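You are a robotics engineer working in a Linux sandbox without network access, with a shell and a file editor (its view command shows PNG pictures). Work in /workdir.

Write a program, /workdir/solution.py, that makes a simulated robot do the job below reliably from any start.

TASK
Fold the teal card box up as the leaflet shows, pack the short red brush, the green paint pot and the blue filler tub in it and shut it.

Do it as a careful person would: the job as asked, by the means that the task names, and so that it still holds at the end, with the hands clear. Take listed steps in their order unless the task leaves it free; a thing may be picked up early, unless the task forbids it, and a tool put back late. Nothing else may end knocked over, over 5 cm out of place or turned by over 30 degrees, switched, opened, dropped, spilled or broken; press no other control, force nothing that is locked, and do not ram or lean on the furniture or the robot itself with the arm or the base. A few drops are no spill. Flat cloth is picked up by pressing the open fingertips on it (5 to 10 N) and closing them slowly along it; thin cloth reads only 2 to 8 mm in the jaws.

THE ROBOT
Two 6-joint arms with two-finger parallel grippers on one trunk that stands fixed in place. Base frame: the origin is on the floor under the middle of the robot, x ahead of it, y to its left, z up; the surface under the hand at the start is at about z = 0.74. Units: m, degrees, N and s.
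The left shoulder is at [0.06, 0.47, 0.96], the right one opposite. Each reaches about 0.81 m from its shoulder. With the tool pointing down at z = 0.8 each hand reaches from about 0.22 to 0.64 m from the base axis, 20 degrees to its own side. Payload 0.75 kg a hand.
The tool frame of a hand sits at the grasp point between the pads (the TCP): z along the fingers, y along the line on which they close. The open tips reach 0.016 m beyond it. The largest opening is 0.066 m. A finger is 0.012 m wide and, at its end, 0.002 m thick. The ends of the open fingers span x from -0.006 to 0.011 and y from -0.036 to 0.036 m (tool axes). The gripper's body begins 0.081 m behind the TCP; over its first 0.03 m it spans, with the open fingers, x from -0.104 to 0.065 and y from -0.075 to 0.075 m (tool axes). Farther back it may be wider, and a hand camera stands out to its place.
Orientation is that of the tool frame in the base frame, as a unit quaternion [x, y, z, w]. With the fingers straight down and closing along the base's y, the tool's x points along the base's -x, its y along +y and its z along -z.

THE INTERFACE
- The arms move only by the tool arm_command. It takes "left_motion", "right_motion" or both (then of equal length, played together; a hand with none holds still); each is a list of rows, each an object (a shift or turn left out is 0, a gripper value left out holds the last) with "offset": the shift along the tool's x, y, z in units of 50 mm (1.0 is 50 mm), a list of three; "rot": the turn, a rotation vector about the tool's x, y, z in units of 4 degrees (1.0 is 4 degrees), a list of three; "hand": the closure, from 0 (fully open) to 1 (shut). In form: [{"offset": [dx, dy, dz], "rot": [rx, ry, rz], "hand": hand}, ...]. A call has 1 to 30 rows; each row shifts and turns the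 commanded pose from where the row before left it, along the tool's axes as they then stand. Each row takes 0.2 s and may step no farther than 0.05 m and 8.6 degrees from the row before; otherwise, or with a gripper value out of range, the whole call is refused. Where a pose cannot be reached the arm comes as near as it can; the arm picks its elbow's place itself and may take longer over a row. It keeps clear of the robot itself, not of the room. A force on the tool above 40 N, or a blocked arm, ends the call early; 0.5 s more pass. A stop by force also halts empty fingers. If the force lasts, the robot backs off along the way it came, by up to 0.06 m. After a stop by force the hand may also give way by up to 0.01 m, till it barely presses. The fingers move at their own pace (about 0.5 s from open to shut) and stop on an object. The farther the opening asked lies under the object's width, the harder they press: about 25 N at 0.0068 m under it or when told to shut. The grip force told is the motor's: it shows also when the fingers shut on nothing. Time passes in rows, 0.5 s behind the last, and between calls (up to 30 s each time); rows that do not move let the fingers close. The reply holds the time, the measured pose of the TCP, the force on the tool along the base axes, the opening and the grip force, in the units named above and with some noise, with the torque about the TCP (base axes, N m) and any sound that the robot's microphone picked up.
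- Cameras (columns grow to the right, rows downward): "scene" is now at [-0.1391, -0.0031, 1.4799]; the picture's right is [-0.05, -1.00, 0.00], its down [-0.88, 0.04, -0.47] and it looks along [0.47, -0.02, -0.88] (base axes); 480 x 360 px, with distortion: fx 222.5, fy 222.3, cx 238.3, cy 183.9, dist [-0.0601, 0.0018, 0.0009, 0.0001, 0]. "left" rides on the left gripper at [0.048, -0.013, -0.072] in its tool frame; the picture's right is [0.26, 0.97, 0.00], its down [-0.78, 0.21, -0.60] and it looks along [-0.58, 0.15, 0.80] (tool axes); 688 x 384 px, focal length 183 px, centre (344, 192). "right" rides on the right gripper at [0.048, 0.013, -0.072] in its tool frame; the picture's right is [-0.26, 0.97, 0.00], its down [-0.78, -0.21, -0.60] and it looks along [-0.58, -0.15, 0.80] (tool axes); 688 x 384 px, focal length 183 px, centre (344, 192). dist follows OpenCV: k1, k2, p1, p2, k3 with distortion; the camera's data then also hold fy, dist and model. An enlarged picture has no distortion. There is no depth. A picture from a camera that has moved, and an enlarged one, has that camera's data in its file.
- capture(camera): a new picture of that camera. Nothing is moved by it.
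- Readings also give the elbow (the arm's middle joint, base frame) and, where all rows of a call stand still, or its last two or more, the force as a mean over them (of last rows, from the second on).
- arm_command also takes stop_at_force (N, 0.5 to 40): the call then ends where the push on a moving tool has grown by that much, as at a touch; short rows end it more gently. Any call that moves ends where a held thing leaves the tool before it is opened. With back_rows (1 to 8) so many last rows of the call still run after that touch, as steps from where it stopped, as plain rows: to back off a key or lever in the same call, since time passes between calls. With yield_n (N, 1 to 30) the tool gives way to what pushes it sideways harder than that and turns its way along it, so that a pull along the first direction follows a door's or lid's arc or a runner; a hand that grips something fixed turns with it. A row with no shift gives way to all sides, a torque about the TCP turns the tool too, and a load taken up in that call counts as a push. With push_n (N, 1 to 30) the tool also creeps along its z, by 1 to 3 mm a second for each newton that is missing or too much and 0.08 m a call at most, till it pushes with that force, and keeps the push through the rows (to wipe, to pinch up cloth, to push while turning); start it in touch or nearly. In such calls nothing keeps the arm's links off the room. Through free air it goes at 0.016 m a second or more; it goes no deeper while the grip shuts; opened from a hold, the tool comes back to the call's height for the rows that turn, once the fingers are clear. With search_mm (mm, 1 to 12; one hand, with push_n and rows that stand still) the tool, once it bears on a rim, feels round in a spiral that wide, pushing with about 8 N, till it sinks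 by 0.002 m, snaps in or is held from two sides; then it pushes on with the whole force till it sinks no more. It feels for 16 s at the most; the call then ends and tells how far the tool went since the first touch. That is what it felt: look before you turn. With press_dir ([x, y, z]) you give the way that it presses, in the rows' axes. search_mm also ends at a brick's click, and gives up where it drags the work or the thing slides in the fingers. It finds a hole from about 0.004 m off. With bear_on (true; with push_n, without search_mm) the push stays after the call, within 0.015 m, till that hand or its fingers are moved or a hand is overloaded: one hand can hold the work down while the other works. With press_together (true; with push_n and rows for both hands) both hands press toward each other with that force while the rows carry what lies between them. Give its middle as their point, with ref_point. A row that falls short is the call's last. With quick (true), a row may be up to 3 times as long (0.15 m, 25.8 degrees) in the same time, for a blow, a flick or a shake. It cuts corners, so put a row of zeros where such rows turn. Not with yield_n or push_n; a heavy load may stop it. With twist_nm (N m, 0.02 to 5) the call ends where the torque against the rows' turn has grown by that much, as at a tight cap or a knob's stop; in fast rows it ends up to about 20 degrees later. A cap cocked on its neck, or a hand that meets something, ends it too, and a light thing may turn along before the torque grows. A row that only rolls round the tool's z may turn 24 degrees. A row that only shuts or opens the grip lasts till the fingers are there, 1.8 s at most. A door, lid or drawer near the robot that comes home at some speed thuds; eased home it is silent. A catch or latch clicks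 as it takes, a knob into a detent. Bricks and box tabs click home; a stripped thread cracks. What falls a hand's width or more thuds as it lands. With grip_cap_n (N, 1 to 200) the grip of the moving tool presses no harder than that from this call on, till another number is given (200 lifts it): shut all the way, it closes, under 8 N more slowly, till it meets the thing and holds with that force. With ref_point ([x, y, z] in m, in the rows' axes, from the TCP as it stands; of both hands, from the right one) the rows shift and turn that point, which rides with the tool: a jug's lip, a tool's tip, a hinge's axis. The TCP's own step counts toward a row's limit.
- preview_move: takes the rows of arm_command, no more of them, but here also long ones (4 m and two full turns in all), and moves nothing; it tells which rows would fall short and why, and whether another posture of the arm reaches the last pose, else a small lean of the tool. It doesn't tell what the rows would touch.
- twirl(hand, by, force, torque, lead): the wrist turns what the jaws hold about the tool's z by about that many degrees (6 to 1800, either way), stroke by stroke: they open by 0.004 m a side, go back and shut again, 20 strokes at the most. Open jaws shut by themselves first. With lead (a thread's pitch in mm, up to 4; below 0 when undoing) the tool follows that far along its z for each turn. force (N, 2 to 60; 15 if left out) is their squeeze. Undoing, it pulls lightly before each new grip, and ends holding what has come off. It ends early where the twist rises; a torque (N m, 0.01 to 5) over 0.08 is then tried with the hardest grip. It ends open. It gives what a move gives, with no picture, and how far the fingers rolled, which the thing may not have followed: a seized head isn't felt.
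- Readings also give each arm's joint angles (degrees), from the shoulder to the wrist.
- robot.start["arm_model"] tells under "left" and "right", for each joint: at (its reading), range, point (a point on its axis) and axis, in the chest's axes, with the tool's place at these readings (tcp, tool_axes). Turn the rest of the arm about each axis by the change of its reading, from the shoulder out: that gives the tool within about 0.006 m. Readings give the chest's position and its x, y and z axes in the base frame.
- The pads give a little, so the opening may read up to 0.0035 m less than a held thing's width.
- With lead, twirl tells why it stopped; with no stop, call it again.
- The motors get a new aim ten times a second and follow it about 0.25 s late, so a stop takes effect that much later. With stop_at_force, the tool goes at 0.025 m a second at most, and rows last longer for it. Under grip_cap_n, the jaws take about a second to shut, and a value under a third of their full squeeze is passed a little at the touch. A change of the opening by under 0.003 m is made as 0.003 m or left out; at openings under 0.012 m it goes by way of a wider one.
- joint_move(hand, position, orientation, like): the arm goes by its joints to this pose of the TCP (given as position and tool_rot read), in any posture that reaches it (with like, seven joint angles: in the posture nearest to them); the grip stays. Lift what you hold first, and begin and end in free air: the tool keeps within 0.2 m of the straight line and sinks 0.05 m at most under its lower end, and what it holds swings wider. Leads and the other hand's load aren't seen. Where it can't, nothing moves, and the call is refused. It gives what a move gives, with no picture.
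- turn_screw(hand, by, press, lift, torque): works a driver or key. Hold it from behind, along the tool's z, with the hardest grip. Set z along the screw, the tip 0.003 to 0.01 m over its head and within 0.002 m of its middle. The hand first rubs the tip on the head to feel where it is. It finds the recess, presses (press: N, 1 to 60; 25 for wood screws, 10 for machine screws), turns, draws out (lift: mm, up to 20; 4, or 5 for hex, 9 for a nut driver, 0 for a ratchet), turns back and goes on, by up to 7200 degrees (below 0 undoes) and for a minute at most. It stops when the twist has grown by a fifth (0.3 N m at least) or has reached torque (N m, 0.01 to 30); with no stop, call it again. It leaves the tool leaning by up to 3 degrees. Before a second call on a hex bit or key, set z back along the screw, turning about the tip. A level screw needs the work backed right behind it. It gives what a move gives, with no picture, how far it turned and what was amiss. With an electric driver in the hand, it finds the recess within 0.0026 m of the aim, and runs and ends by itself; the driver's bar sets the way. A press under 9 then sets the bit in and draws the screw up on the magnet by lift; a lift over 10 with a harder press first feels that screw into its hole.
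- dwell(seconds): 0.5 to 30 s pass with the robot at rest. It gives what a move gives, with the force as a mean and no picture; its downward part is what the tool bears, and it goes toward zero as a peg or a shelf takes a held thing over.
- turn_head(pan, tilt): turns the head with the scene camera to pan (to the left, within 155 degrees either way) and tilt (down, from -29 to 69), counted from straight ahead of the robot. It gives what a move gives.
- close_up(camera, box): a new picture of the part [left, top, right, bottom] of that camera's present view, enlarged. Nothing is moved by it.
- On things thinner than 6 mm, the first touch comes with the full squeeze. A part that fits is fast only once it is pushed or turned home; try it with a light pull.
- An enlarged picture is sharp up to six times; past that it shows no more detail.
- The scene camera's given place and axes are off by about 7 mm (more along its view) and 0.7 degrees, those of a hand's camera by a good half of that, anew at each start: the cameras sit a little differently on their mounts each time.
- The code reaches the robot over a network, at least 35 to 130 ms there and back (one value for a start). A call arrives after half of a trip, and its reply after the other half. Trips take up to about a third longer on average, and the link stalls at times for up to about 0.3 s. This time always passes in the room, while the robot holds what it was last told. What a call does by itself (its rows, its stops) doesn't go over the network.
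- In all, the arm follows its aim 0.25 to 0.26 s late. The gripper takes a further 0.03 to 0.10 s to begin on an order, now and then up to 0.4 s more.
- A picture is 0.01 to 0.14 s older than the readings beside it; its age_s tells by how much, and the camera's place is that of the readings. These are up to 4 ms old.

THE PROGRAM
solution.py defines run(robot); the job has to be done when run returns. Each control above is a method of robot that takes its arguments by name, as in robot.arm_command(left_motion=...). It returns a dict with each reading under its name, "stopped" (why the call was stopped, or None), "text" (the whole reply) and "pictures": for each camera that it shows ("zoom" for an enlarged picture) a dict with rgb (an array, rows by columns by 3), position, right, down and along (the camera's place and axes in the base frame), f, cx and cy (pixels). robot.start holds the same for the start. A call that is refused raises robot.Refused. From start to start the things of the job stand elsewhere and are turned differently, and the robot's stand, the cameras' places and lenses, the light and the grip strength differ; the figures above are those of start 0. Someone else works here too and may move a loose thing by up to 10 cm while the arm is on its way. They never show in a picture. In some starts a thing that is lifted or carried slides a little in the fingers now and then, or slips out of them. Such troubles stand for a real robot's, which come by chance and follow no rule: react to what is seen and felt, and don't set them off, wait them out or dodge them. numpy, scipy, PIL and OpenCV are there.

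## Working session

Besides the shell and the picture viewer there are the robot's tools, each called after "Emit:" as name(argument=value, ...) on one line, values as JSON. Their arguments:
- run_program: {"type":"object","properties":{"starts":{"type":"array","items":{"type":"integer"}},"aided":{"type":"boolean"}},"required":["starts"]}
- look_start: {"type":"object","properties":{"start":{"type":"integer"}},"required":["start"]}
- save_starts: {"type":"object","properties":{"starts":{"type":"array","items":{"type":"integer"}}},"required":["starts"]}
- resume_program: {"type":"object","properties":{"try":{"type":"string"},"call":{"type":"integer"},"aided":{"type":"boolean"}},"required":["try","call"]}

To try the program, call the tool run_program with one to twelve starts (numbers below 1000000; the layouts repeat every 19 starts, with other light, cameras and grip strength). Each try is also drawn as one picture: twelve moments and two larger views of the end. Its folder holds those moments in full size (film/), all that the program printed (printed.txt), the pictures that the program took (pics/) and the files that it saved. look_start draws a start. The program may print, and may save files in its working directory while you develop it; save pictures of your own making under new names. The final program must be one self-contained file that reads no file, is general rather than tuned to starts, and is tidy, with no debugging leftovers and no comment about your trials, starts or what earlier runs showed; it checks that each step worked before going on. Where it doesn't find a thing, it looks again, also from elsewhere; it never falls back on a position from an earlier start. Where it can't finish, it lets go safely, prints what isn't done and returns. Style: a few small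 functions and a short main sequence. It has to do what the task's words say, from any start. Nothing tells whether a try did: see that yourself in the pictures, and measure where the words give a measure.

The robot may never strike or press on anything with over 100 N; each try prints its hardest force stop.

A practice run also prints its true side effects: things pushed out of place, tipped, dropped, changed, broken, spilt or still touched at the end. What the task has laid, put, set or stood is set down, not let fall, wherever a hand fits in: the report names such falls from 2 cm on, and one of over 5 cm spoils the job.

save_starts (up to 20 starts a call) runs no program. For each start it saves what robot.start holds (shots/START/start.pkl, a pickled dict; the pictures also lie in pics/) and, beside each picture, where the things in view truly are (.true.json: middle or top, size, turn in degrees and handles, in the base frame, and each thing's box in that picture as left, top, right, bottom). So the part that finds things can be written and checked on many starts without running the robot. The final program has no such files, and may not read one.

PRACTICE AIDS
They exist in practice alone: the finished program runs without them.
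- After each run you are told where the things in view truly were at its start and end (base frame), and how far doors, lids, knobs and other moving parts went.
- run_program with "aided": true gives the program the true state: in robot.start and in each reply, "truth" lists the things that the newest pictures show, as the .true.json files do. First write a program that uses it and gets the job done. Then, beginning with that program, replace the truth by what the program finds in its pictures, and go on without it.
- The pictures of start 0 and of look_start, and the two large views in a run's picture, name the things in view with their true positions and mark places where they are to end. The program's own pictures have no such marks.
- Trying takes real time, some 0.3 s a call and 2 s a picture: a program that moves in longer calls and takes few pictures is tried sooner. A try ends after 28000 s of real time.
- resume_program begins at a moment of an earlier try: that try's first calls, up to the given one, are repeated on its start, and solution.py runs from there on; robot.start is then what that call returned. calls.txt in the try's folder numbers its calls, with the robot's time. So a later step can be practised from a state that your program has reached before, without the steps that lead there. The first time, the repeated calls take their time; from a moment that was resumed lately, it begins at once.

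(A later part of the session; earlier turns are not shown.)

```bash
cd /workdir && cat src/a_geo.py src/b_box.py src/c_vis.py
```

```text
from contextlib import suppress

import cv2
import numpy as np
from scipy.ndimage import map_coordinates
from scipy.optimize import least_squares
from scipy.spatial import ConvexHull
from scipy.spatial.transform import Rotation


class Trouble(Exception):
    """A move or a step did not come off."""


# ---------------------------------------------------------------- geometry (mm, degrees)

TABLE = 740.0
X, Y, Z = np.eye(3)


def cos(degrees):
    return np.cos(np.radians(degrees))


def sin(degrees):
    return np.sin(np.radians(degrees))


def unit(v):
    return np.asarray(v, float) / np.linalg.norm(v, axis=-1, keepdims=True)


def heading(v):
    return np.degrees(np.arctan2(v[1], v[0]))


def turn(axis, degrees):
    return Rotation.from_rotvec(np.asarray(axis, float) * np.radians(degrees)).as_matrix()


def rotvec(R):
    return Rotation.from_matrix(R).as_rotvec(degrees=True)


def orthonormal(R):
    U, _, V = np.linalg.svd(R)
    return U @ V


def pose(p=(0, 0, 0), R=np.eye(3)):
    T = np.eye(4)
    T[:3, :3], T[:3, 3] = R, p
    return T


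def on_table(x, y, yaw=0):
    return pose((x, y, TABLE), turn(Z, yaw))


def about(point, axis, degrees):
    R = turn(axis, degrees)
    return pose(point - R @ np.asarray(point, float), R)


def aim(p, fingers, closing):
    z = unit(fingers)
    y = unit(closing - z * (z @ closing))
    return pose(p, np.array([np.cross(y, z), y, z]).T)


def inv(T):
    return pose(-T[:3, :3].T @ T[:3, 3], T[:3, :3].T)


def apply(T, P):
    return np.asarray(P, float) @ T[:3, :3].T + T[:3, 3]


def nudge(x):
    return pose(x[:3], turn(x[3:6], 1))


def raised(T, height):
    return pose(height * Z) @ T


def difference(A, B):
    return np.r_[B[:3, 3] - A[:3, 3], rotvec(B[:3, :3] @ A[:3, :3].T)]


def distance(A, B):
    return np.linalg.norm(B[:3, 3] - A[:3, 3])


def between(A, B, t):
    d = difference(A, B) * t
    return pose(A[:3, 3] + d[:3], turn(d[3:], 1) @ A[:3, :3])


def line(A, B, step, swing=6):
    n = int(max(distance(A, B) / step, np.linalg.norm(difference(A, B)[3:]) / swing)) + 1
    return [between(A, B, (i + 1) / n) for i in range(n)]


def keyed(*keys):
    """Rows of numbers running evenly from key to key; each key but the first begins with its count of rows."""
    rows = [np.array(keys[0], float)]
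    for count, *key in keys[1:]:
        rows += list(np.linspace(rows[-1], key, count + 1)[1:])
    return rows


# ---------------------------------------------------------------- the box

CARD = 2.8
FAR, NEAR = 'far', 'near'


def panels():
    """Each panel's parent, a point on its crease, the way it extends from there, and its outline in the flat blank."""
    def mirrored(half):
        return half + [(-u, v) for u, v in half[::-1]]

    table = {
        'base': (None, None, None, mirrored([(86.5, 86.5), (86.5, -86.5)])),
        'front wall': ('base', (0, 86.5), (0, 1), mirrored([(88, 131.8), (88, 86.5)])),
        'wall top': ('front wall', (0, 131.8), (0, 1), mirrored([(84, 138.5), (84, 131.8)])),
        'inner wall': ('wall top', (0, 138.5), (0, 1), mirrored(
            [(29.5, 183.5), (31, 186.5), (63.5, 186.5), (65, 183.5), (81.3, 183.5), (84, 138.5)])),
        'back wall': ('base', (0, -86.5), (0, -1), mirrored([(86, -86.5), (86, -131.4)])),
        'lid': ('back wall', (0, -131.4), (0, -1), mirrored([(82.2, -131.4), (82.2, -295)])),
        'flap': ('lid', (0, -295), (0, -1), mirrored([(77, -295), (65.2, -331.5)]))}
    for where, s in (FAR, 1), (NEAR, -1):
        for name, parent, (u, v), (du, dv), outline in [
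                ('side', 'base', (86.5, 0), (1, 0), [(86.5, 85), (131.7, 85), (131.7, -84.5), (86.5, -84.5)]),
                ('front ear', f'{where} side', (86.5, 83.3), (0, 1),
                 [(89.5, 144), (120, 144), (130, 124), (130, 83.3), (89.5, 83.3)]),
                ('back ear', f'{where} side', (86.5, -83), (0, -1),
                 [(89.5, -83), (130, -83), (130, -117), (120, -136), (89.5, -136)]),
                ('wing', 'lid', (81.9, -213), (1, 0),
                 [(81.9, -138), (95, -143.5), (105, -156), (118.6, -179), (118.6, -274), (81.9, -288)])]:
            table[f'{where} {name}'] = parent, (s * u, v), (s * du, dv), [(s * a, b) for a, b in outline][::s]
    return table


PANELS = panels()
SLOTS = [[(30, 83.3), (30, 79), (65.5, 79), (65.5, 83.3)][::-1], [(-30, 83.3), (-30, 79), (-65.5, 79), (-65.5, 83.3)]]


def rim(outline, hole=False):
    """Points along an outline of the flat blank, each with the direction that leads off the card."""
    corners, points = np.array(outline, float), []
    sense = np.sign(cv2.contourArea(corners.astype(np.float32), True)) * (-1 if hole else 1)
    for a, b in zip(corners, np.roll(corners, -1, 0)):
        t = unit(b - a)
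        points += [[*(a + t * s), 0, sense * t[1], -sense * t[0], 0] for s in np.arange(3, np.linalg.norm(b - a) - 2.9, 3)]
    return np.array(points)


RIMS = {name: rim(panel[3]) for name, panel in PANELS.items()}
RIMS['base'] = np.vstack([rim(slot, True) for slot in SLOTS])
HULLS = {name: ConvexHull(panel[3]).equations for name, panel in PANELS.items()}


def family(name):
    return [name] + [member for child, panel in PANELS.items() if panel[0] == name for member in family(child)]


def extent(name):
    """How far a panel reaches from its crease."""
    _, point, way, outline = PANELS[name]
    return ((np.array(outline) - point) @ way).max()


class Box:
    """Where the box stands and how far each crease is bent."""

    def __init__(self, T):
        self.T, self.angle = T, dict.fromkeys(list(PANELS)[1:], 0.0)

    def is_at(self, T, reach, swing):
        return distance(self.T, T) < reach and abs(difference(self.T, T)[5]) < swing

    @staticmethod
    def flat_crease(name):
        _, point, way, _ = PANELS[name]
        return pose((*point, CARD / 2), np.array([[*way, 0], [-way[1], way[0], 0], Z]).T)

    def crease(self, name):
        """Frame on the crease: x toward the unbent panel, z to the inside of the box."""
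        return self.panel(PANELS[name][0]) @ self.flat_crease(name)

    def panel(self, name):
        if name == 'base':
            return self.T
        return self.crease(name) @ pose(R=turn(-Y, self.angle[name])) @ inv(self.flat_crease(name))

    def face(self, name, eye):
        """The frame of that face of a panel which is turned to the eye."""
        T = self.panel(name)
        return T @ pose(CARD * (apply(inv(T), eye)[2] > 0) * Z)

    def outlines(self, eye):
        return [apply(self.face(name, eye), [(u, v, 0) for u, v in panel[3]]) for name, panel in PANELS.items()]

    def covers(self, eye, P, own):
        """Whether a panel other than a point's own lies between the eye and the point."""
        hit = np.zeros(len(P), bool)
        for name, hull in HULLS.items():
            back = inv(self.panel(name))
            start, ends = apply(back, eye) - CARD / 2 * Z, apply(back, P) - CARD / 2 * Z
            share = start[2] / (start[2] - ends[:, 2] + 1e-9)
            through = (start + share[:, None] * (ends - start))[:, :2]
            hit |= (own != name) & (share > 0) & (share < 1) & ((through @ hull[:, :2].T + hull[:, 2]).max(1) < 0)
        return hit

    def edges(self, eye, names=tuple(PANELS), cut=False):
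        """Visible points where the teal faces end, or on the brown cut, with the ways off the card and along it."""
        parts, own = [], []
        for name in names:
            T, points = self.panel(name) @ pose(CARD / 2 * Z) if cut else self.face(name, eye), RIMS[name]
            parts.append([apply(T, points[:, :3]), points[:, 3:] @ T[:3, :3].T, np.cross(points[:, 3:], Z) @ T[:3, :3].T])
            own += [name] * len(points)
        edges = np.concatenate(parts, 1)
        return edges[:, ~self.covers(eye, edges[0], np.array(own))]

# ---------------------------------------------------------------- pictures

def tint(rgb):
    teal = rgb[..., 1:].mean(-1) - rgb[..., 0]
    return teal / (teal + 2 * rgb[..., 0] + 20)


class Picture:
    def __init__(self, data, correction=np.eye(4)):
        axes = orthonormal(np.array([data['right'], data['down'], data['along']]).T)
        self.T = pose(np.array(data['position']) * 1000, axes) @ correction
        self.f = np.array([data['f'], data.get('fy', data['f'])])
        self.c = np.array([data['cx'], data['cy']]) - 0.5
        self.k = data.get('dist', [0, 0])
        self.rgb = cv2.GaussianBlur(data['rgb'].astype(np.float32), (0, 0), 0.8)
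        self.teal = self.rgb[..., 1:].mean(-1) - self.rgb[..., 0]
        self.tint = tint(self.rgb)

    def pixel(self, P, T=None):
        P = apply(inv(self.T if T is None else T), P)
        x = P[..., :2] / np.maximum(P[..., 2:], 1)
        r = np.minimum((x ** 2).sum(-1, keepdims=True), 3)
        return x * (1 + self.k[0] * r + self.k[1] * r * r) * self.f + self.c

    def inside(self, p, margin=4):
        h, w = self.teal.shape
        return (p[..., 0] > margin) & (p[..., 0] < w - 1 - margin) & (p[..., 1] > margin) & (p[..., 1] < h - 1 - margin)

    def across(self, edges, T=None):
        """Pixels of edge points, and the unit steps in the picture that lead off the card."""
        P, off, along = edges
        p = self.pixel(P, T)
        t = unit(self.pixel(P + along, T) - p + 1e-9)
        n = np.stack([-t[:, 1], t[:, 0]], 1)
        return p, n * np.sign(((self.pixel(P + off, T) - p) * n).sum(1))[:, None]


def sample(image, p):
    return map_coordinates(image, [p[..., 1], p[..., 0]], order=1, mode='nearest')


def teal_ends(pic, T, edges, reach):
    """For each edge point, the place within reach (pixels) where the teal ends most sharply."""
    p, n = pic.across(edges, T)
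    s = np.arange(-reach - 2, reach + 2.1, 0.5)
    path = p[:, None] + s[:, None] * n[:, None]
    teal, hue = sample(pic.teal, path), sample(pic.tint, path)
    drop = (teal[:, :-4] - teal[:, 4:]) * (hue[:, :-4] > 0.16)
    i, k = np.arange(len(p)), drop.argmax(1).clip(1, len(s) - 6)
    a, b, c = drop[i, k - 1], drop[i, k], drop[i, k + 1]
    off = s[k + 2] + 0.25 * (a - c) / np.minimum(a - 2 * b + c, -1e-6)
    ok = pic.inside(p) & (apply(inv(T), edges[0])[:, 2] > 30) & (abs(off) < reach + 0.5)
    ok &= (b > 8) & (hue[i, k] - hue[i, k + 4] > 0.08)
    if reach > 5:
        ok &= sample(pic.tint, p + (off + 5)[:, None] * n) < 0.1
    return ok, p + off[:, None] * n, n


def fit_edges(pic, camera, count, edges, reaches):
    """The numbers x for which camera(x) sees the edges where the picture has them, their information, and the hits."""
    x = np.zeros(count)
    for reach in reaches:
        ok, found, n = teal_ends(pic, camera(x), edges, reach)
        if ok.sum() < 25:
            return None

        def miss(x):
            return ((pic.pixel(edges[0, ok], camera(x)) - found[ok]) * n[ok]).sum(1)
        for _ in range(4):
            r = miss(x)
            J = np.stack([(miss(x + e * 0.01) - r) / 0.01 for e in np.eye(count)], 1)
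            w = 1 / (1 + (r / (reach / 5 + 0.1)) ** 2)
            information = J.T @ (J * w[:, None])
            x = x - np.linalg.solve(information + np.eye(count) * reach * 0.01, J.T @ (w * r))
    return x, information, abs(r) < 1


def locate_camera(pic, T, blank, reaches):
    """The camera's pose and its information matrix from a view of the flat blank, starting at a guess T."""
    edges = blank.edges(T[:3, 3])
    edges = edges[:, ~blank.covers(T[:3, 3], edges[0] + 3 * edges[1] - 2 * Z, '') | (abs(apply(inv(blank.T), edges[0])[:, 1] - 81) < 3)]
    fit = fit_edges(pic, lambda x: T @ nudge(x), 6, edges, reaches)
    return (T @ nudge(fit[0]), fit[1], fit[2].sum()) if fit and fit[2].mean() > 0.75 else None


def plan(pic, centre, half, height=0, step=3):
    """A picture laid onto a level plane: the points of a square grid, and their colours."""
    ticks = np.arange(-(half // step), half // step + 1) * step
    points = np.stack(np.broadcast_arrays(centre[0] + ticks[:, None], centre[1] + ticks, TABLE + height), -1)
    return points, cv2.remap(pic.rgb, pic.pixel(points).astype(np.float32), None, cv2.INTER_LINEAR)


def bare(rgb):
    """Where the light wood of the table shows."""
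    light = 3 * rgb[..., 1] - 2 * rgb[..., 2]
    return (light > 0.7 * np.percentile(light[rgb[..., 1] > 0], 85)) & (tint(rgb) < 0.1)


def card_or_table(rgb):
    """1 for card, -1 for table, and next to nothing for what may hide either."""
    return np.clip((tint(rgb) - 0.1) / 0.1, -0.1, 1) - 0.9 * bare(rgb).astype(np.float32)


def fill(shape, polygons):
    mask = np.zeros(shape, np.float32)
    for polygon in polygons:
        cv2.fillPoly(mask, [np.round(polygon * 16).astype(np.int32)], 1, shift=4)
    return mask


def search_box(pic, box, reach, turns):
    """The pose within reach and turns of the expected one at which the box's silhouette covers the most card."""
    step, half, eye, expected = 4, 380, pic.T[:3, 3], box.T
    points, rgb = plan(pic, expected[:3, 3], half + reach, 0, step)
    evidence, middle, best = card_or_table(rgb), points[half // step:-(half // step), half // step:-(half // step)], None
    for degrees in turns:
        box.T = expected @ pose(R=turn(Z, degrees))
        shadows = [eye + (P - eye) * (TABLE - eye[2]) / (P[:, 2:] - eye[2]) for P in box.outlines(eye)]
        template = fill((2 * half // step + 1,) * 2, [(P - expected[:3, 3] + half)[:, 1::-1] / step for P in shadows])
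        scores = cv2.matchTemplate(evidence, template, cv2.TM_CCORR) / template.sum()
        if best is None or scores.max() > best[0]:
            best = scores.max(), pose(middle.reshape(-1, 3)[scores.argmax()], box.T[:3, :3])
    box.T = expected
    return best[1]


def refine_box(pic, box, guess):
    """How many edge points agree with the picture, and at which pose near a guess they do."""
    def moved(x):
        return guess @ nudge([x[0], x[1], 0, 0, 0, x[2]])
    expected, box.T = box.T, guess
    edges, box.T = box.edges(pic.T[:3, 3]), expected
    fit = fit_edges(pic, lambda x: guess @ inv(moved(x)) @ pic.T, 3, edges, (7, 5, 3, 2, 2))
    return (fit[2].sum(), moved(fit[0])) if fit else (0, guess)


def locate_box(pic, box, reach, swing):
    """Put the box where the picture shows it, within a reach and swing of where it was; False if it doesn't show."""
    coarse = search_box(pic, box, reach, range(-swing, swing + 1, 3))
    near, *far = (refine_box(pic, box, guess) for guess in [box.T] + [coarse @ pose(v * Y) for v in (0, -6, 6)])
    hits, T = max([near] + [fit for fit in far if 0.95 * fit[0] > near[0]], key=lambda fit: fit[0])
    if hits >= 60:
        box.T = T
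    return hits >= 60


def measure(pic, box, name, angles, margin=15):
    """Set a crease to the angle at which silhouette and cut edges fit best, if that beats the expected one by a margin."""
    eye, evidence = pic.T[:3, 3], card_or_table(pic.rgb)
    lines = np.clip(cv2.morphologyEx(pic.tint, cv2.MORPH_BLACKHAT, np.ones((7, 7))) / 0.15 - 0.25, -0.25, 1)
    scale = (pic.f[0] / np.linalg.norm(box.T[:3, 3] - eye)) ** 2
    angles, scores = [box.angle[name], *angles], []
    for box.angle[name] in angles:
        P, off, _ = box.edges(eye, family(name), cut=True)
        facing = np.clip((unit(eye - P) * off).sum(1), 0, 1)
        covered = (evidence * fill(evidence.shape, [pic.pixel(P) for P in box.outlines(eye)])).sum() / scale
        scores.append(covered + 16 * facing @ sample(lines, pic.pixel(P)))
    scores[0] += margin
    box.angle[name] = angles[np.argmax(scores)]


def table_edges(pic):
    """How near to the robot and how far to its left the table is seen to reach."""
    points, rgb = plan(pic, (400, 280), 220)
    x, y, wood = points[:, 0, 0], points[0, :, 1], bare(rgb) | (tint(rgb) > 0.2)
    near = x[np.argmax(wood[:, y < 260].mean(1) > 0.5)] + 8
    return near, y[wood[(x > near) & (x < near + 200)].mean(0) > 0.4].max() - 5


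# ---------------------------------------------------------------- the things to pack

class Thing:
    """One of the things to pack: its size, the colour that marks it and its place in the box."""

    def __init__(self, name, length, width, height, place, colour):
        self.name, self.length, self.width, self.height, self.place, self.colour = name, length, width, height, place, colour
        self.long, self.opening, self.T, self.set_down = length > width, min(width + 22, 66), None, False

    def hold(self, nod):
        """The pose of the fingertips that hold it, in its own frame."""
        return pose((12 if self.long else 16) * Z, turn(-Y, nod)) @ DOWN @ pose(8 * Z)

    def spine(self, T):
        """Points whose circles of the thing's width make up its outline."""
        return apply(T, np.outer(np.linspace(-0.5, 0.5, 7) * (self.length - self.width), X))[:, :2]

    def low_parts(self, T, nod=0):
        """Where the open fingers come down beside it and, with a hand that leans far, the hand's camera."""
        return apply(T, [(x, s * (self.opening / 2 + 3), 0) for s in (-1, 1) for x in (0, -90 * (nod > 30))])[:, None, :2]

    def find(self, pic, around, half):
        """Where in a square the thing stands, judged by its coloured lid or handle; None if that isn't seen."""
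        step, long = 1.5, self.long
        points, rgb = plan(pic, around, half, self.height - 5, step)
        member = np.clip(self.colour(*np.moveaxis(np.log(rgb + 8), -1, 0)), 0, 1)
        _, labels, stats, _ = cv2.connectedComponentsWithStats(
            cv2.morphologyEx((member > 0.5).astype(np.uint8), cv2.MORPH_OPEN, np.ones((5, 5))))
        wanted, found = np.array([19, 60] if long else [self.width] * 2), []
        for label in 1 + np.flatnonzero(stats[1:, cv2.CC_STAT_AREA] * step ** 2 > 500):
            P = points[labels == label]
            spread, axes = np.linalg.eigh(np.cov(P[:, :2].T))
            misfit = abs(np.log(np.sqrt(spread * (12 if long else 16)) / wanted)).max()
            found.append((misfit - member[labels == label].mean() / 3, P.mean(0), heading(axes[:, 1]) * long))
        if not found or min(f[0] for f in found) > 0.15:
            return None
        _, middle, yaw = min(found, key=lambda f: f[0])
        if not long:
            return on_table(*middle[:2])
        ways = [on_table(*middle[:2], yaw + flip) for flip in (0, 180)]
        return max(ways, key=lambda T: self.ferrule(pic, T)) @ pose(27 * X)

    @staticmethod
    def ferrule(pic, T):
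        """How clearly a grey strip beyond the handle's end stands out from its surroundings, and is no other thing."""
        def strip(image, y):
            return sample(image, pic.pixel(apply(T, [(x, y, 11) for x in range(38, 84, 2)])))
        red, green, blue = np.moveaxis(np.log(pic.rgb + 8), -1, 0)
        contrast = np.minimum(*(abs(strip(blue - red, 0) - strip(blue - red, y)) for y in (-24, 24)))
        coloured = strip(green - red, 0) > 0.15
        return contrast[:8] @ ~coloured[:8] - 0.1 * coloured.sum()


def things():
    return [Thing('red brush', 119, 24, 17, (0, -42), lambda r, g, b: (r - np.maximum(g, b)) / 0.4 - 2 * abs(g - b)),
            Thing('blue tub', 50, 50, 28, (36, 16), lambda r, g, b: np.minimum(b - g - 0.12, g - r) / 0.25),
            Thing('green pot', 42, 42, 34, (-36, 16),
                  lambda r, g, b: np.min([g - r - 0.04, 0.52 - (g - r), 2 * (g - b) + 0.1], 0) / 0.2)]
```

```bash
cd /workdir && cat src/d_arm.py src/e_look.py
```

```text
# ---------------------------------------------------------------- arms

TIP = pose((2.5, 0, 16))
DOWN = aim((0, 0, 0), -Z, Y)
JOINTS = [0, 1, 3, 4, 5, 6]
STIFFNESS = np.array([1.35, 4.7, 3.5, 0.55, 2.1, 0.4])


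class Step:
    """A pose of the fingertips, the opening, the force exerted at a point of the hand, and a twist (N mm)."""

    def __init__(self, T, gap=None, force=(0, 0, 0), at=(0, 0, 0), twist=(0, 0, 0)):
        self.T, self.gap = T, gap
        self.force, self.at, self.twist = np.array([force, at, twist], float)


class Arm:
    """An arm with a model of its soft joints and of how far their readings are off."""

    def __init__(self, robot, name):
        self.robot, self.name, self.side = robot, name, 1 if name == 'left' else -1
        model, chest = robot.start['arm_model'][name], np.array(robot.start['chest position'])
        self.at, self.range = np.array(model['at'])[JOINTS], np.array(model['range'])[JOINTS]
        self.points, self.axes = (np.array(model['point'])[JOINTS] + chest) * 1000, unit(np.array(model['axis'])[JOINTS])
        self.home = pose((model['tcp'] + chest) * 1000, orthonormal(np.array(model['tool_axes']).T)) @ TIP
        self.error, self.lead, self.views, self.clicks = np.zeros(12), np.zeros(6), [], 0
        self.read(robot.start)
        self.aimed = self.q
        self.lose_command()
        self.mount, self.mount_found = inv(self.told) @ Picture(robot.start['pictures'][name]).T, False

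    def chain(self, q):
        T, points, axes = np.eye(4), [], []
        for point, axis, angle in zip(self.points, self.axes, q - self.at):
            points.append(apply(T, point))
            axes.append(T[:3, :3] @ axis)
            T = T @ about(point, axis, angle)
        return T @ self.home, np.array(points), np.array(axes)

    def solve(self, T, q):
        for _ in range(40):
            F, points, axes = self.chain(q)
            e = difference(F, T) * [1, 1, 1, 3, 3, 3]
            if np.linalg.norm(e) < 0.02:
                break
            J = np.vstack([np.cross(axes, F[:3, 3] - points).T * np.pi / 180, 3 * axes.T])
            step = np.linalg.solve(J.T @ J + 1e-3 * np.eye(6), J.T @ e)
            q = np.clip(q + step / max(1, abs(step).max() / 20), *self.range.T)
        return q, np.linalg.norm(e)

    def base(self, error):
        return about(np.array([350.0, 0, TABLE]), np.r_[error[9:11], 0], 1) @ pose(error[6:9])

    def true_pose(self, q, error=None):
        error = self.error if error is None else error
        return self.base(error) @ self.chain(q + error[:6])[0]

    def joints_for(self, T, q):
        q, miss = self.solve(inv(self.base(self.error)) @ T, q + self.error[:6])
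        if miss > 1:
            raise Trouble(f'the {self.name} hand cannot reach {T[:3, 3].round()}')
        return q - self.error[:6]

    def posture(self, T):
        """Joints for a pose, with the elbow up and the wrist bent down."""
        swing = -self.side * heading(T[:3, 3] - 216 * T[:3, 2] - self.points[0])
        roll = (swing + self.side * (heading(T[:3, 1]) - 90) + 180) % 360 - 180
        return self.joints_for(T, np.array([swing, 15, 85, 0, 75, roll]))

    def overreach(self, T):
        """How much farther from the shoulder than is good a pose puts the wrist."""
        return max(0, np.linalg.norm(T[:3, 3] - 216 * T[:3, 2] - self.points[1]) - 580)

    def read(self, reply):
        def get(key):
            return np.array(reply[f'{self.name}_{key}'])
        self.told = pose(get('position') * 1000, Rotation.from_quat(get('tool_rot')).as_matrix()) @ TIP
        self.q = self.solve(self.told, get('joint angles')[JOINTS])[0]
        self.gap, self.grip = get('finger_gap') * 1000, get('grip_force')
        self.clicks += str(reply.get('heard')).count('click')

    def lose_command(self):
        """Estimate the commanded pose, which a stop leaves unknown."""
        self.command, self.adrift = self.chain(self.q - 0.85 * self.slack(self.q)[0])[0], True

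    @property
    def T(self):
        return self.true_pose(self.q)

    @property
    def goal(self):
        return self.true_pose(self.aimed)

    def slack(self, q):
        """How far each joint sags under the arm's weight, and how far it trails for friction."""
        F, p, axes = self.chain(q)
        hand = F[:3, 3] - 130 * F[:3, 2]

        def lever(j, point):
            return np.cross(point - p[j], -Z) @ axes[j] / 100
        shoulder = 0.8 * lever(1, (p[1] + p[2]) / 2) + 0.8 * lever(1, (p[2] + p[4]) / 2) + lever(1, hand)
        sag = np.array([0, 0.07 + 0.137 * shoulder, 0.4, 0.6 * lever(3, hand), 0.06 + 0.43 * lever(4, hand), 0])
        return sag, np.array([0.33, 0.2 + 0.06 * abs(shoulder), 0.48, 0.25, 0.2, 0.35])

    def command_for(self, step):
        """The pose to ask for, so that the soft joints come to the step's pose and exert its force."""
        q = self.joints_for(step.T, self.aimed)
        self.lead, self.aimed = np.clip(self.lead + (q - self.aimed) * 12, -1, 1), q
        sag, play = self.slack(q)
        F, points, axes = self.chain(q)
        torque = (np.cross(axes, apply(F, step.at) - points) @ step.force + axes @ step.twist) / 1000
        return self.chain(np.clip(q - sag + play * self.lead + torque / STIFFNESS, *self.range.T))[0]

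    def rows_to(self, command, gap, count):
        start, rows = self.command @ inv(TIP), []
        poses = [between(start, command @ inv(TIP), i / count) for i in range(count + 1)]
        for A, B in zip(poses, poses[1:]):
            shift = inv(A) @ B
            rows.append({'offset': list(shift[:3, 3] / 50), 'rot': list(rotvec(shift[:3, :3]) / 4)})
            if gap is not None:
                rows[-1]['hand'] = float(np.clip(1 - gap / 66, 0, 1))
        self.command = command
        return rows

    def follow(self, steps):
        play({self: steps})

    def go(self, *poses, gap=None, step=25):
        poses = [self.goal, *poses]
        self.follow([Step(T, gap) for A, B in zip(poses, poses[1:]) for T in line(A, B, step)])

    def route(self, T, gap=None, height=75):
        """Up to a height over the table, across by the joints, and down to the pose."""
        def lifted(P):
            return raised(P, max(0, TABLE + height - P[2, 3]))
        up, over = lifted(self.goal), lifted(T)
        start, end = self.joints_for(up, self.aimed), self.posture(over)
        count = int(max(abs(end - start).max() / 7, distance(up, over) / 35)) + 2
        across = [lifted(self.true_pose(q)) for q in np.linspace(start, end, count)[1:]]
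        return [Step(P) for P in line(self.goal, up, 20)] + [Step(P, gap) for P in across + line(over, T, 20)]

    def travel(self, T, gap=None, height=75):
        self.follow(self.route(T, gap, height))

    def way_out(self):
        """Stop pressing, open a little, and back out along the fingers."""
        return [Step(self.goal, max(self.gap, 30))] * 3 + [Step(self.goal @ pose(-h * Z)) for h in (4, 12, 25, 45)]

    def withdraw(self):
        self.follow(self.way_out())

    def jump(self, T):
        """Go to a pose by the joints, after which the commanded pose is known again."""
        q = self.posture(T)
        tcp = self.chain(q)[0] @ inv(TIP)
        self.read(self.robot.joint_move(hand=self.name, position=list(tcp[:3, 3] / 1000), like=list(np.insert(q, 2, 0)),
                                        orientation=list(Rotation.from_matrix(tcp[:3, :3]).as_quat())))
        self.aimed, self.command, self.adrift = q, tcp @ TIP, False

    def picture(self):
        pic = Picture(self.robot.capture(camera=self.name)['pictures'][self.name])
        pic.T = self.T @ self.mount
        return pic

    def find_mount(self):
        """Correct the hand camera's place by the corners of the fingertips, seen against the card."""
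        pic = Picture(self.robot.close_up(camera=self.name, box=[244, 110, 444, 222])['pictures']['zoom'])
        dark = np.all([image < share * np.median(image[:, 280:400]) for image, share in ((pic.teal, 0.55), (pic.rgb[..., 1], 0.85))], 0)
        labels = cv2.connectedComponents(cv2.morphologyEx(dark.astype(np.uint8), cv2.MORPH_OPEN, np.ones((3, 3))))[1]
        corners, found = np.array([[x, y * self.gap / 2, 0] for y in (-1, 1) for x in (5, -5)]), []
        for sign in -1, 1:
            column, row = pic.pixel(np.array([0, sign * (self.gap / 2 + 2), -14]), self.mount).astype(int).clip(30)
            patch = labels[row - 30:row + 30, column - 30:column + 30]
            if not patch.any():
                return
            points = np.argwhere(labels == np.bincount(patch[patch > 0]).argmax())[:, ::-1]
            for across, down in ((1, -0.7), (1, 0.28)) if sign != self.side else ((0.5, -0.8), (1, -0.15)):
                reach = points @ unit([-sign * across, down])
                found.append(points[reach > reach.max() - 0.7].mean(0))
        fit = least_squares(lambda x: (pic.pixel(corners, pose(x) @ self.mount) - found).ravel(), np.zeros(3), loss='soft_l1')
        print(self.name, 'mount', fit.x.round(1), fit.fun.round(1))  #dev
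        if abs(fit.fun).max() < 7 and np.linalg.norm(fit.x) < 14:
            self.mount, self.mount_found = pose(fit.x) @ self.mount, True

    def calibrate(self, blank):
        """Learn where the hand truly is from its camera's view of the flat blank."""
        pic = self.picture()
        fit = locate_camera(pic, pic.T, blank, (30, 20, 12, 8, 5, 3, 2, 2))
        if fit:
            spread = np.linalg.inv(fit[1]) * 6 + np.diag([0.4, 0.4, 0.4, 0.15, 0.15, 0.15]) ** 2
            self.views.append((self.q, fit[0], np.linalg.cholesky(np.linalg.inv(spread)).T))
            before = difference(self.T, fit[0] @ inv(self.mount))  #dev
            self.refit()
            print(self.name, 'view', fit[2], before.round(1), difference(self.T, fit[0] @ inv(self.mount)).round(1))  #dev
        else: print(self.name, 'view FAILED')  #dev

    def refit(self):
        prior = np.array([1.5, 1, 1, 2.5, 2.5, 2.5, 10, 10, 10, 0.5, 0.5, 1])

        def miss(error):
            out = [error / prior]
            for q, camera, weight in self.views:
                D = inv(self.true_pose(q, error) @ self.mount) @ camera
                out.append(weight @ np.r_[D[:3, 3], rotvec(D[:3, :3])])
            return np.concatenate(out)
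        self.error = least_squares(miss, self.error, loss='soft_l1', f_scale=2).x


def play(paths):
    """Take one arm or both through their steps, in time with each other."""
    arms, before, length = list(paths), [arm.aimed for arm in paths], max(map(len, paths.values()), default=0)
    try:
        todo = [[(arm.command_for(step), step.gap) for arm, step in zip(arms, steps)]
                for steps in zip(*(path + path[-1:] * (length - len(path)) for path in paths.values()))]
    except Trouble:
        for arm, q in zip(arms, before):
            arm.aimed = q
        raise
    while todo:
        rows, done = [], []
        for i, targets in enumerate(todo):
            count = max(len(line(arm.command @ inv(TIP), T @ inv(TIP), 48, 8.4)) for arm, (T, _) in zip(arms, targets))
            if rows and len(rows) + count > 30:
                break
            rows += zip(*(arm.rows_to(T, gap, count) for arm, (T, gap) in zip(arms, targets)))
            done += [i + 1] * count
        reply = arms[0].robot.arm_command(**{f'{arm.name}_motion': list(part) for arm, part in zip(arms, zip(*rows))})
        stop = reply['stopped'] or 'out of reach' * ('out of reach' in reply['text'])
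        for arm in arms:
            arm.read(reply)
            if stop:
                arm.lose_command()
        if stop and 'left the tool' not in stop:
            for arm in arms:
                arm.aimed = arm.q
            raise Trouble(f'a move fell short: {stop}')
        todo = todo[done[int(stop.split()[3]) - 1] - 1 if stop else done[-1]:]

# ---------------------------------------------------------------- the workplace

class Workplace:
    """The two arms, and what the cameras have shown of the table, the box and the things."""

    def __init__(self, robot):
        self.robot, self.L, self.R = robot, Arm(robot, 'left'), Arm(robot, 'right')
        self.box, self.things, self.correction = Box(on_table(400, -100)), things(), np.eye(4)
        self.wide = self.near = self.left = None

    def clear_hands(self):
        rest = {arm: pose((300, arm.side * 420, TABLE + 190)) @ DOWN for arm in (self.L, self.R)}
        away = [arm for arm in rest if distance(arm.goal, rest[arm]) > 30]
        with suppress(Trouble):
            play({arm: arm.way_out() for arm in away if arm.goal[2, 3] < TABLE + 45 or self.box.angle['lid'] > 20})
        with suppress(Trouble):
            play({arm: arm.route(rest[arm], height=120) for arm in away})
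        if self.L.adrift or self.R.adrift:
            for arm in rest:
                arm.jump(rest[arm])

    def ensure(self, what, act, done, tries=5):
        """Do a step, take the hands away and check it; try again if it didn't come off."""
        for _ in range(tries):
            try:
                act()
            except (Trouble, self.robot.Refused) as trouble:
                print(f'{what}: {trouble}')
            with suppress(Trouble, self.robot.Refused):
                self.clear_hands()
                if done():
                    return
        raise Trouble(what)

    def view(self, points, margin):
        """An enlarged picture of the part of the scene that holds the points."""
        p = self.wide.pixel(points)
        middle, half = (p.max(0) + p.min(0)) / 2, max((np.ptp(p, axis=0) + 2 * margin) / [8, 6]) * np.array([4, 3])
        corners = np.clip([middle - half, middle + half], 0, self.wide.teal.shape[::-1])
        reply = self.robot.close_up(camera='scene', box=[int(c) for c in corners.ravel()])
        return Picture(reply['pictures']['zoom'], self.correction)

    def survey(self):
        for pan, tilt in (0, 58), (-25, 58), (25, 58), (0, 42):
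            self.robot.turn_head(pan=pan, tilt=tilt)
            self.wide = Picture(self.robot.capture(camera='scene')['pictures']['scene'], self.correction)
            if locate_box(self.wide, self.box, 300, 180):
                return
        raise Trouble('finding the box')

    def look(self, reach=120):
        """See where the box is now, within a reach of where it should be."""
        for margin in 12, 40, 12:
            before, pic = self.box.T, self.view(np.vstack(self.box.outlines(self.wide.T[:3, 3])), margin)
            if locate_box(pic, self.box, reach, reach // 4) and distance(before, self.box.T) < 40:
                self.seen(before)  #dev
                return pic
        raise Trouble('seeing the box')

    def inspect(self, *names):
        """Find the box with the hands clear and measure some creases; returns the first one's angle."""
        try:
            pic = self.look()
        except Trouble:
            self.survey()
            pic = self.look()
        for name in names:
            measure(pic, self.box, name, np.arange(-51 if 'ear' in name.split() else 0, self.box.angle[name] + 40, 3))
        locate_box(pic, self.box, 12, 3)
        for name in names:
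            measure(pic, self.box, name, self.box.angle[name] + np.arange(-6, 7), 0)
        self.measured(names)  #dev
        return self.box.angle[names[0]]

    def find(self, *wanted):
        """Look for things with the head's camera and, if need be, with the left hand's from several places."""
        pic = self.view([(self.near + x, y, TABLE) for x in (0, 400) for y in (-130, self.left)], 8)
        for thing in wanted:
            T = thing.find(pic, (self.near + 100, 170), 300)
            for y in 300, 150, 0:
                if T is None:
                    self.L.travel(pose((self.near + 80, y, TABLE + 200)) @ DOWN, 66, height=200)
                    T = thing.find(self.L.picture(), (self.near + 100, 170), 300)
            self.clear_hands()
            if T is None:
                raise Trouble(f'finding the {thing.name}')
            thing.T = T
            self.found(thing)  #dev

    def get_bearings(self):
        """Find the box and the table's edges, and level the head's camera by the flat blank."""
        self.clear_hands()
        self.survey()
        pic = self.look()
        fit = locate_camera(pic, pic.T, self.box, (5, 3, 2, 2))
        if fit:
            self.correction = inv(pic.T) @ fit[0]
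            self.wide.T = self.wide.T @ self.correction
        self.near, self.left = table_edges(self.wide)
        print('correction', difference(np.eye(4), self.correction), 'edges', self.near, self.left)  #dev

    def calibrate(self, views):
        """Hold each hand over the flat blank in several postures."""
        for arm in self.R, self.L:
            for u, v, z, lean, nod, yaw in views:
                T = pose(apply(self.box.T, (u, arm.side * v, z)), turn((-arm.side * lean, -nod, 0), 1) @ turn(Z, yaw)) @ DOWN
                while arm.overreach(T):
                    T = pose(10 * unit(arm.points[1] - T[:3, 3]) * [1, 1, 0]) @ T
                arm.travel(T, 66, height=90)
                self.look()
                if not arm.mount_found:
                    arm.find_mount()
                arm.calibrate(self.box)
            print(arm.name, 'error', arm.error)  #dev
            self.clear_hands()
```

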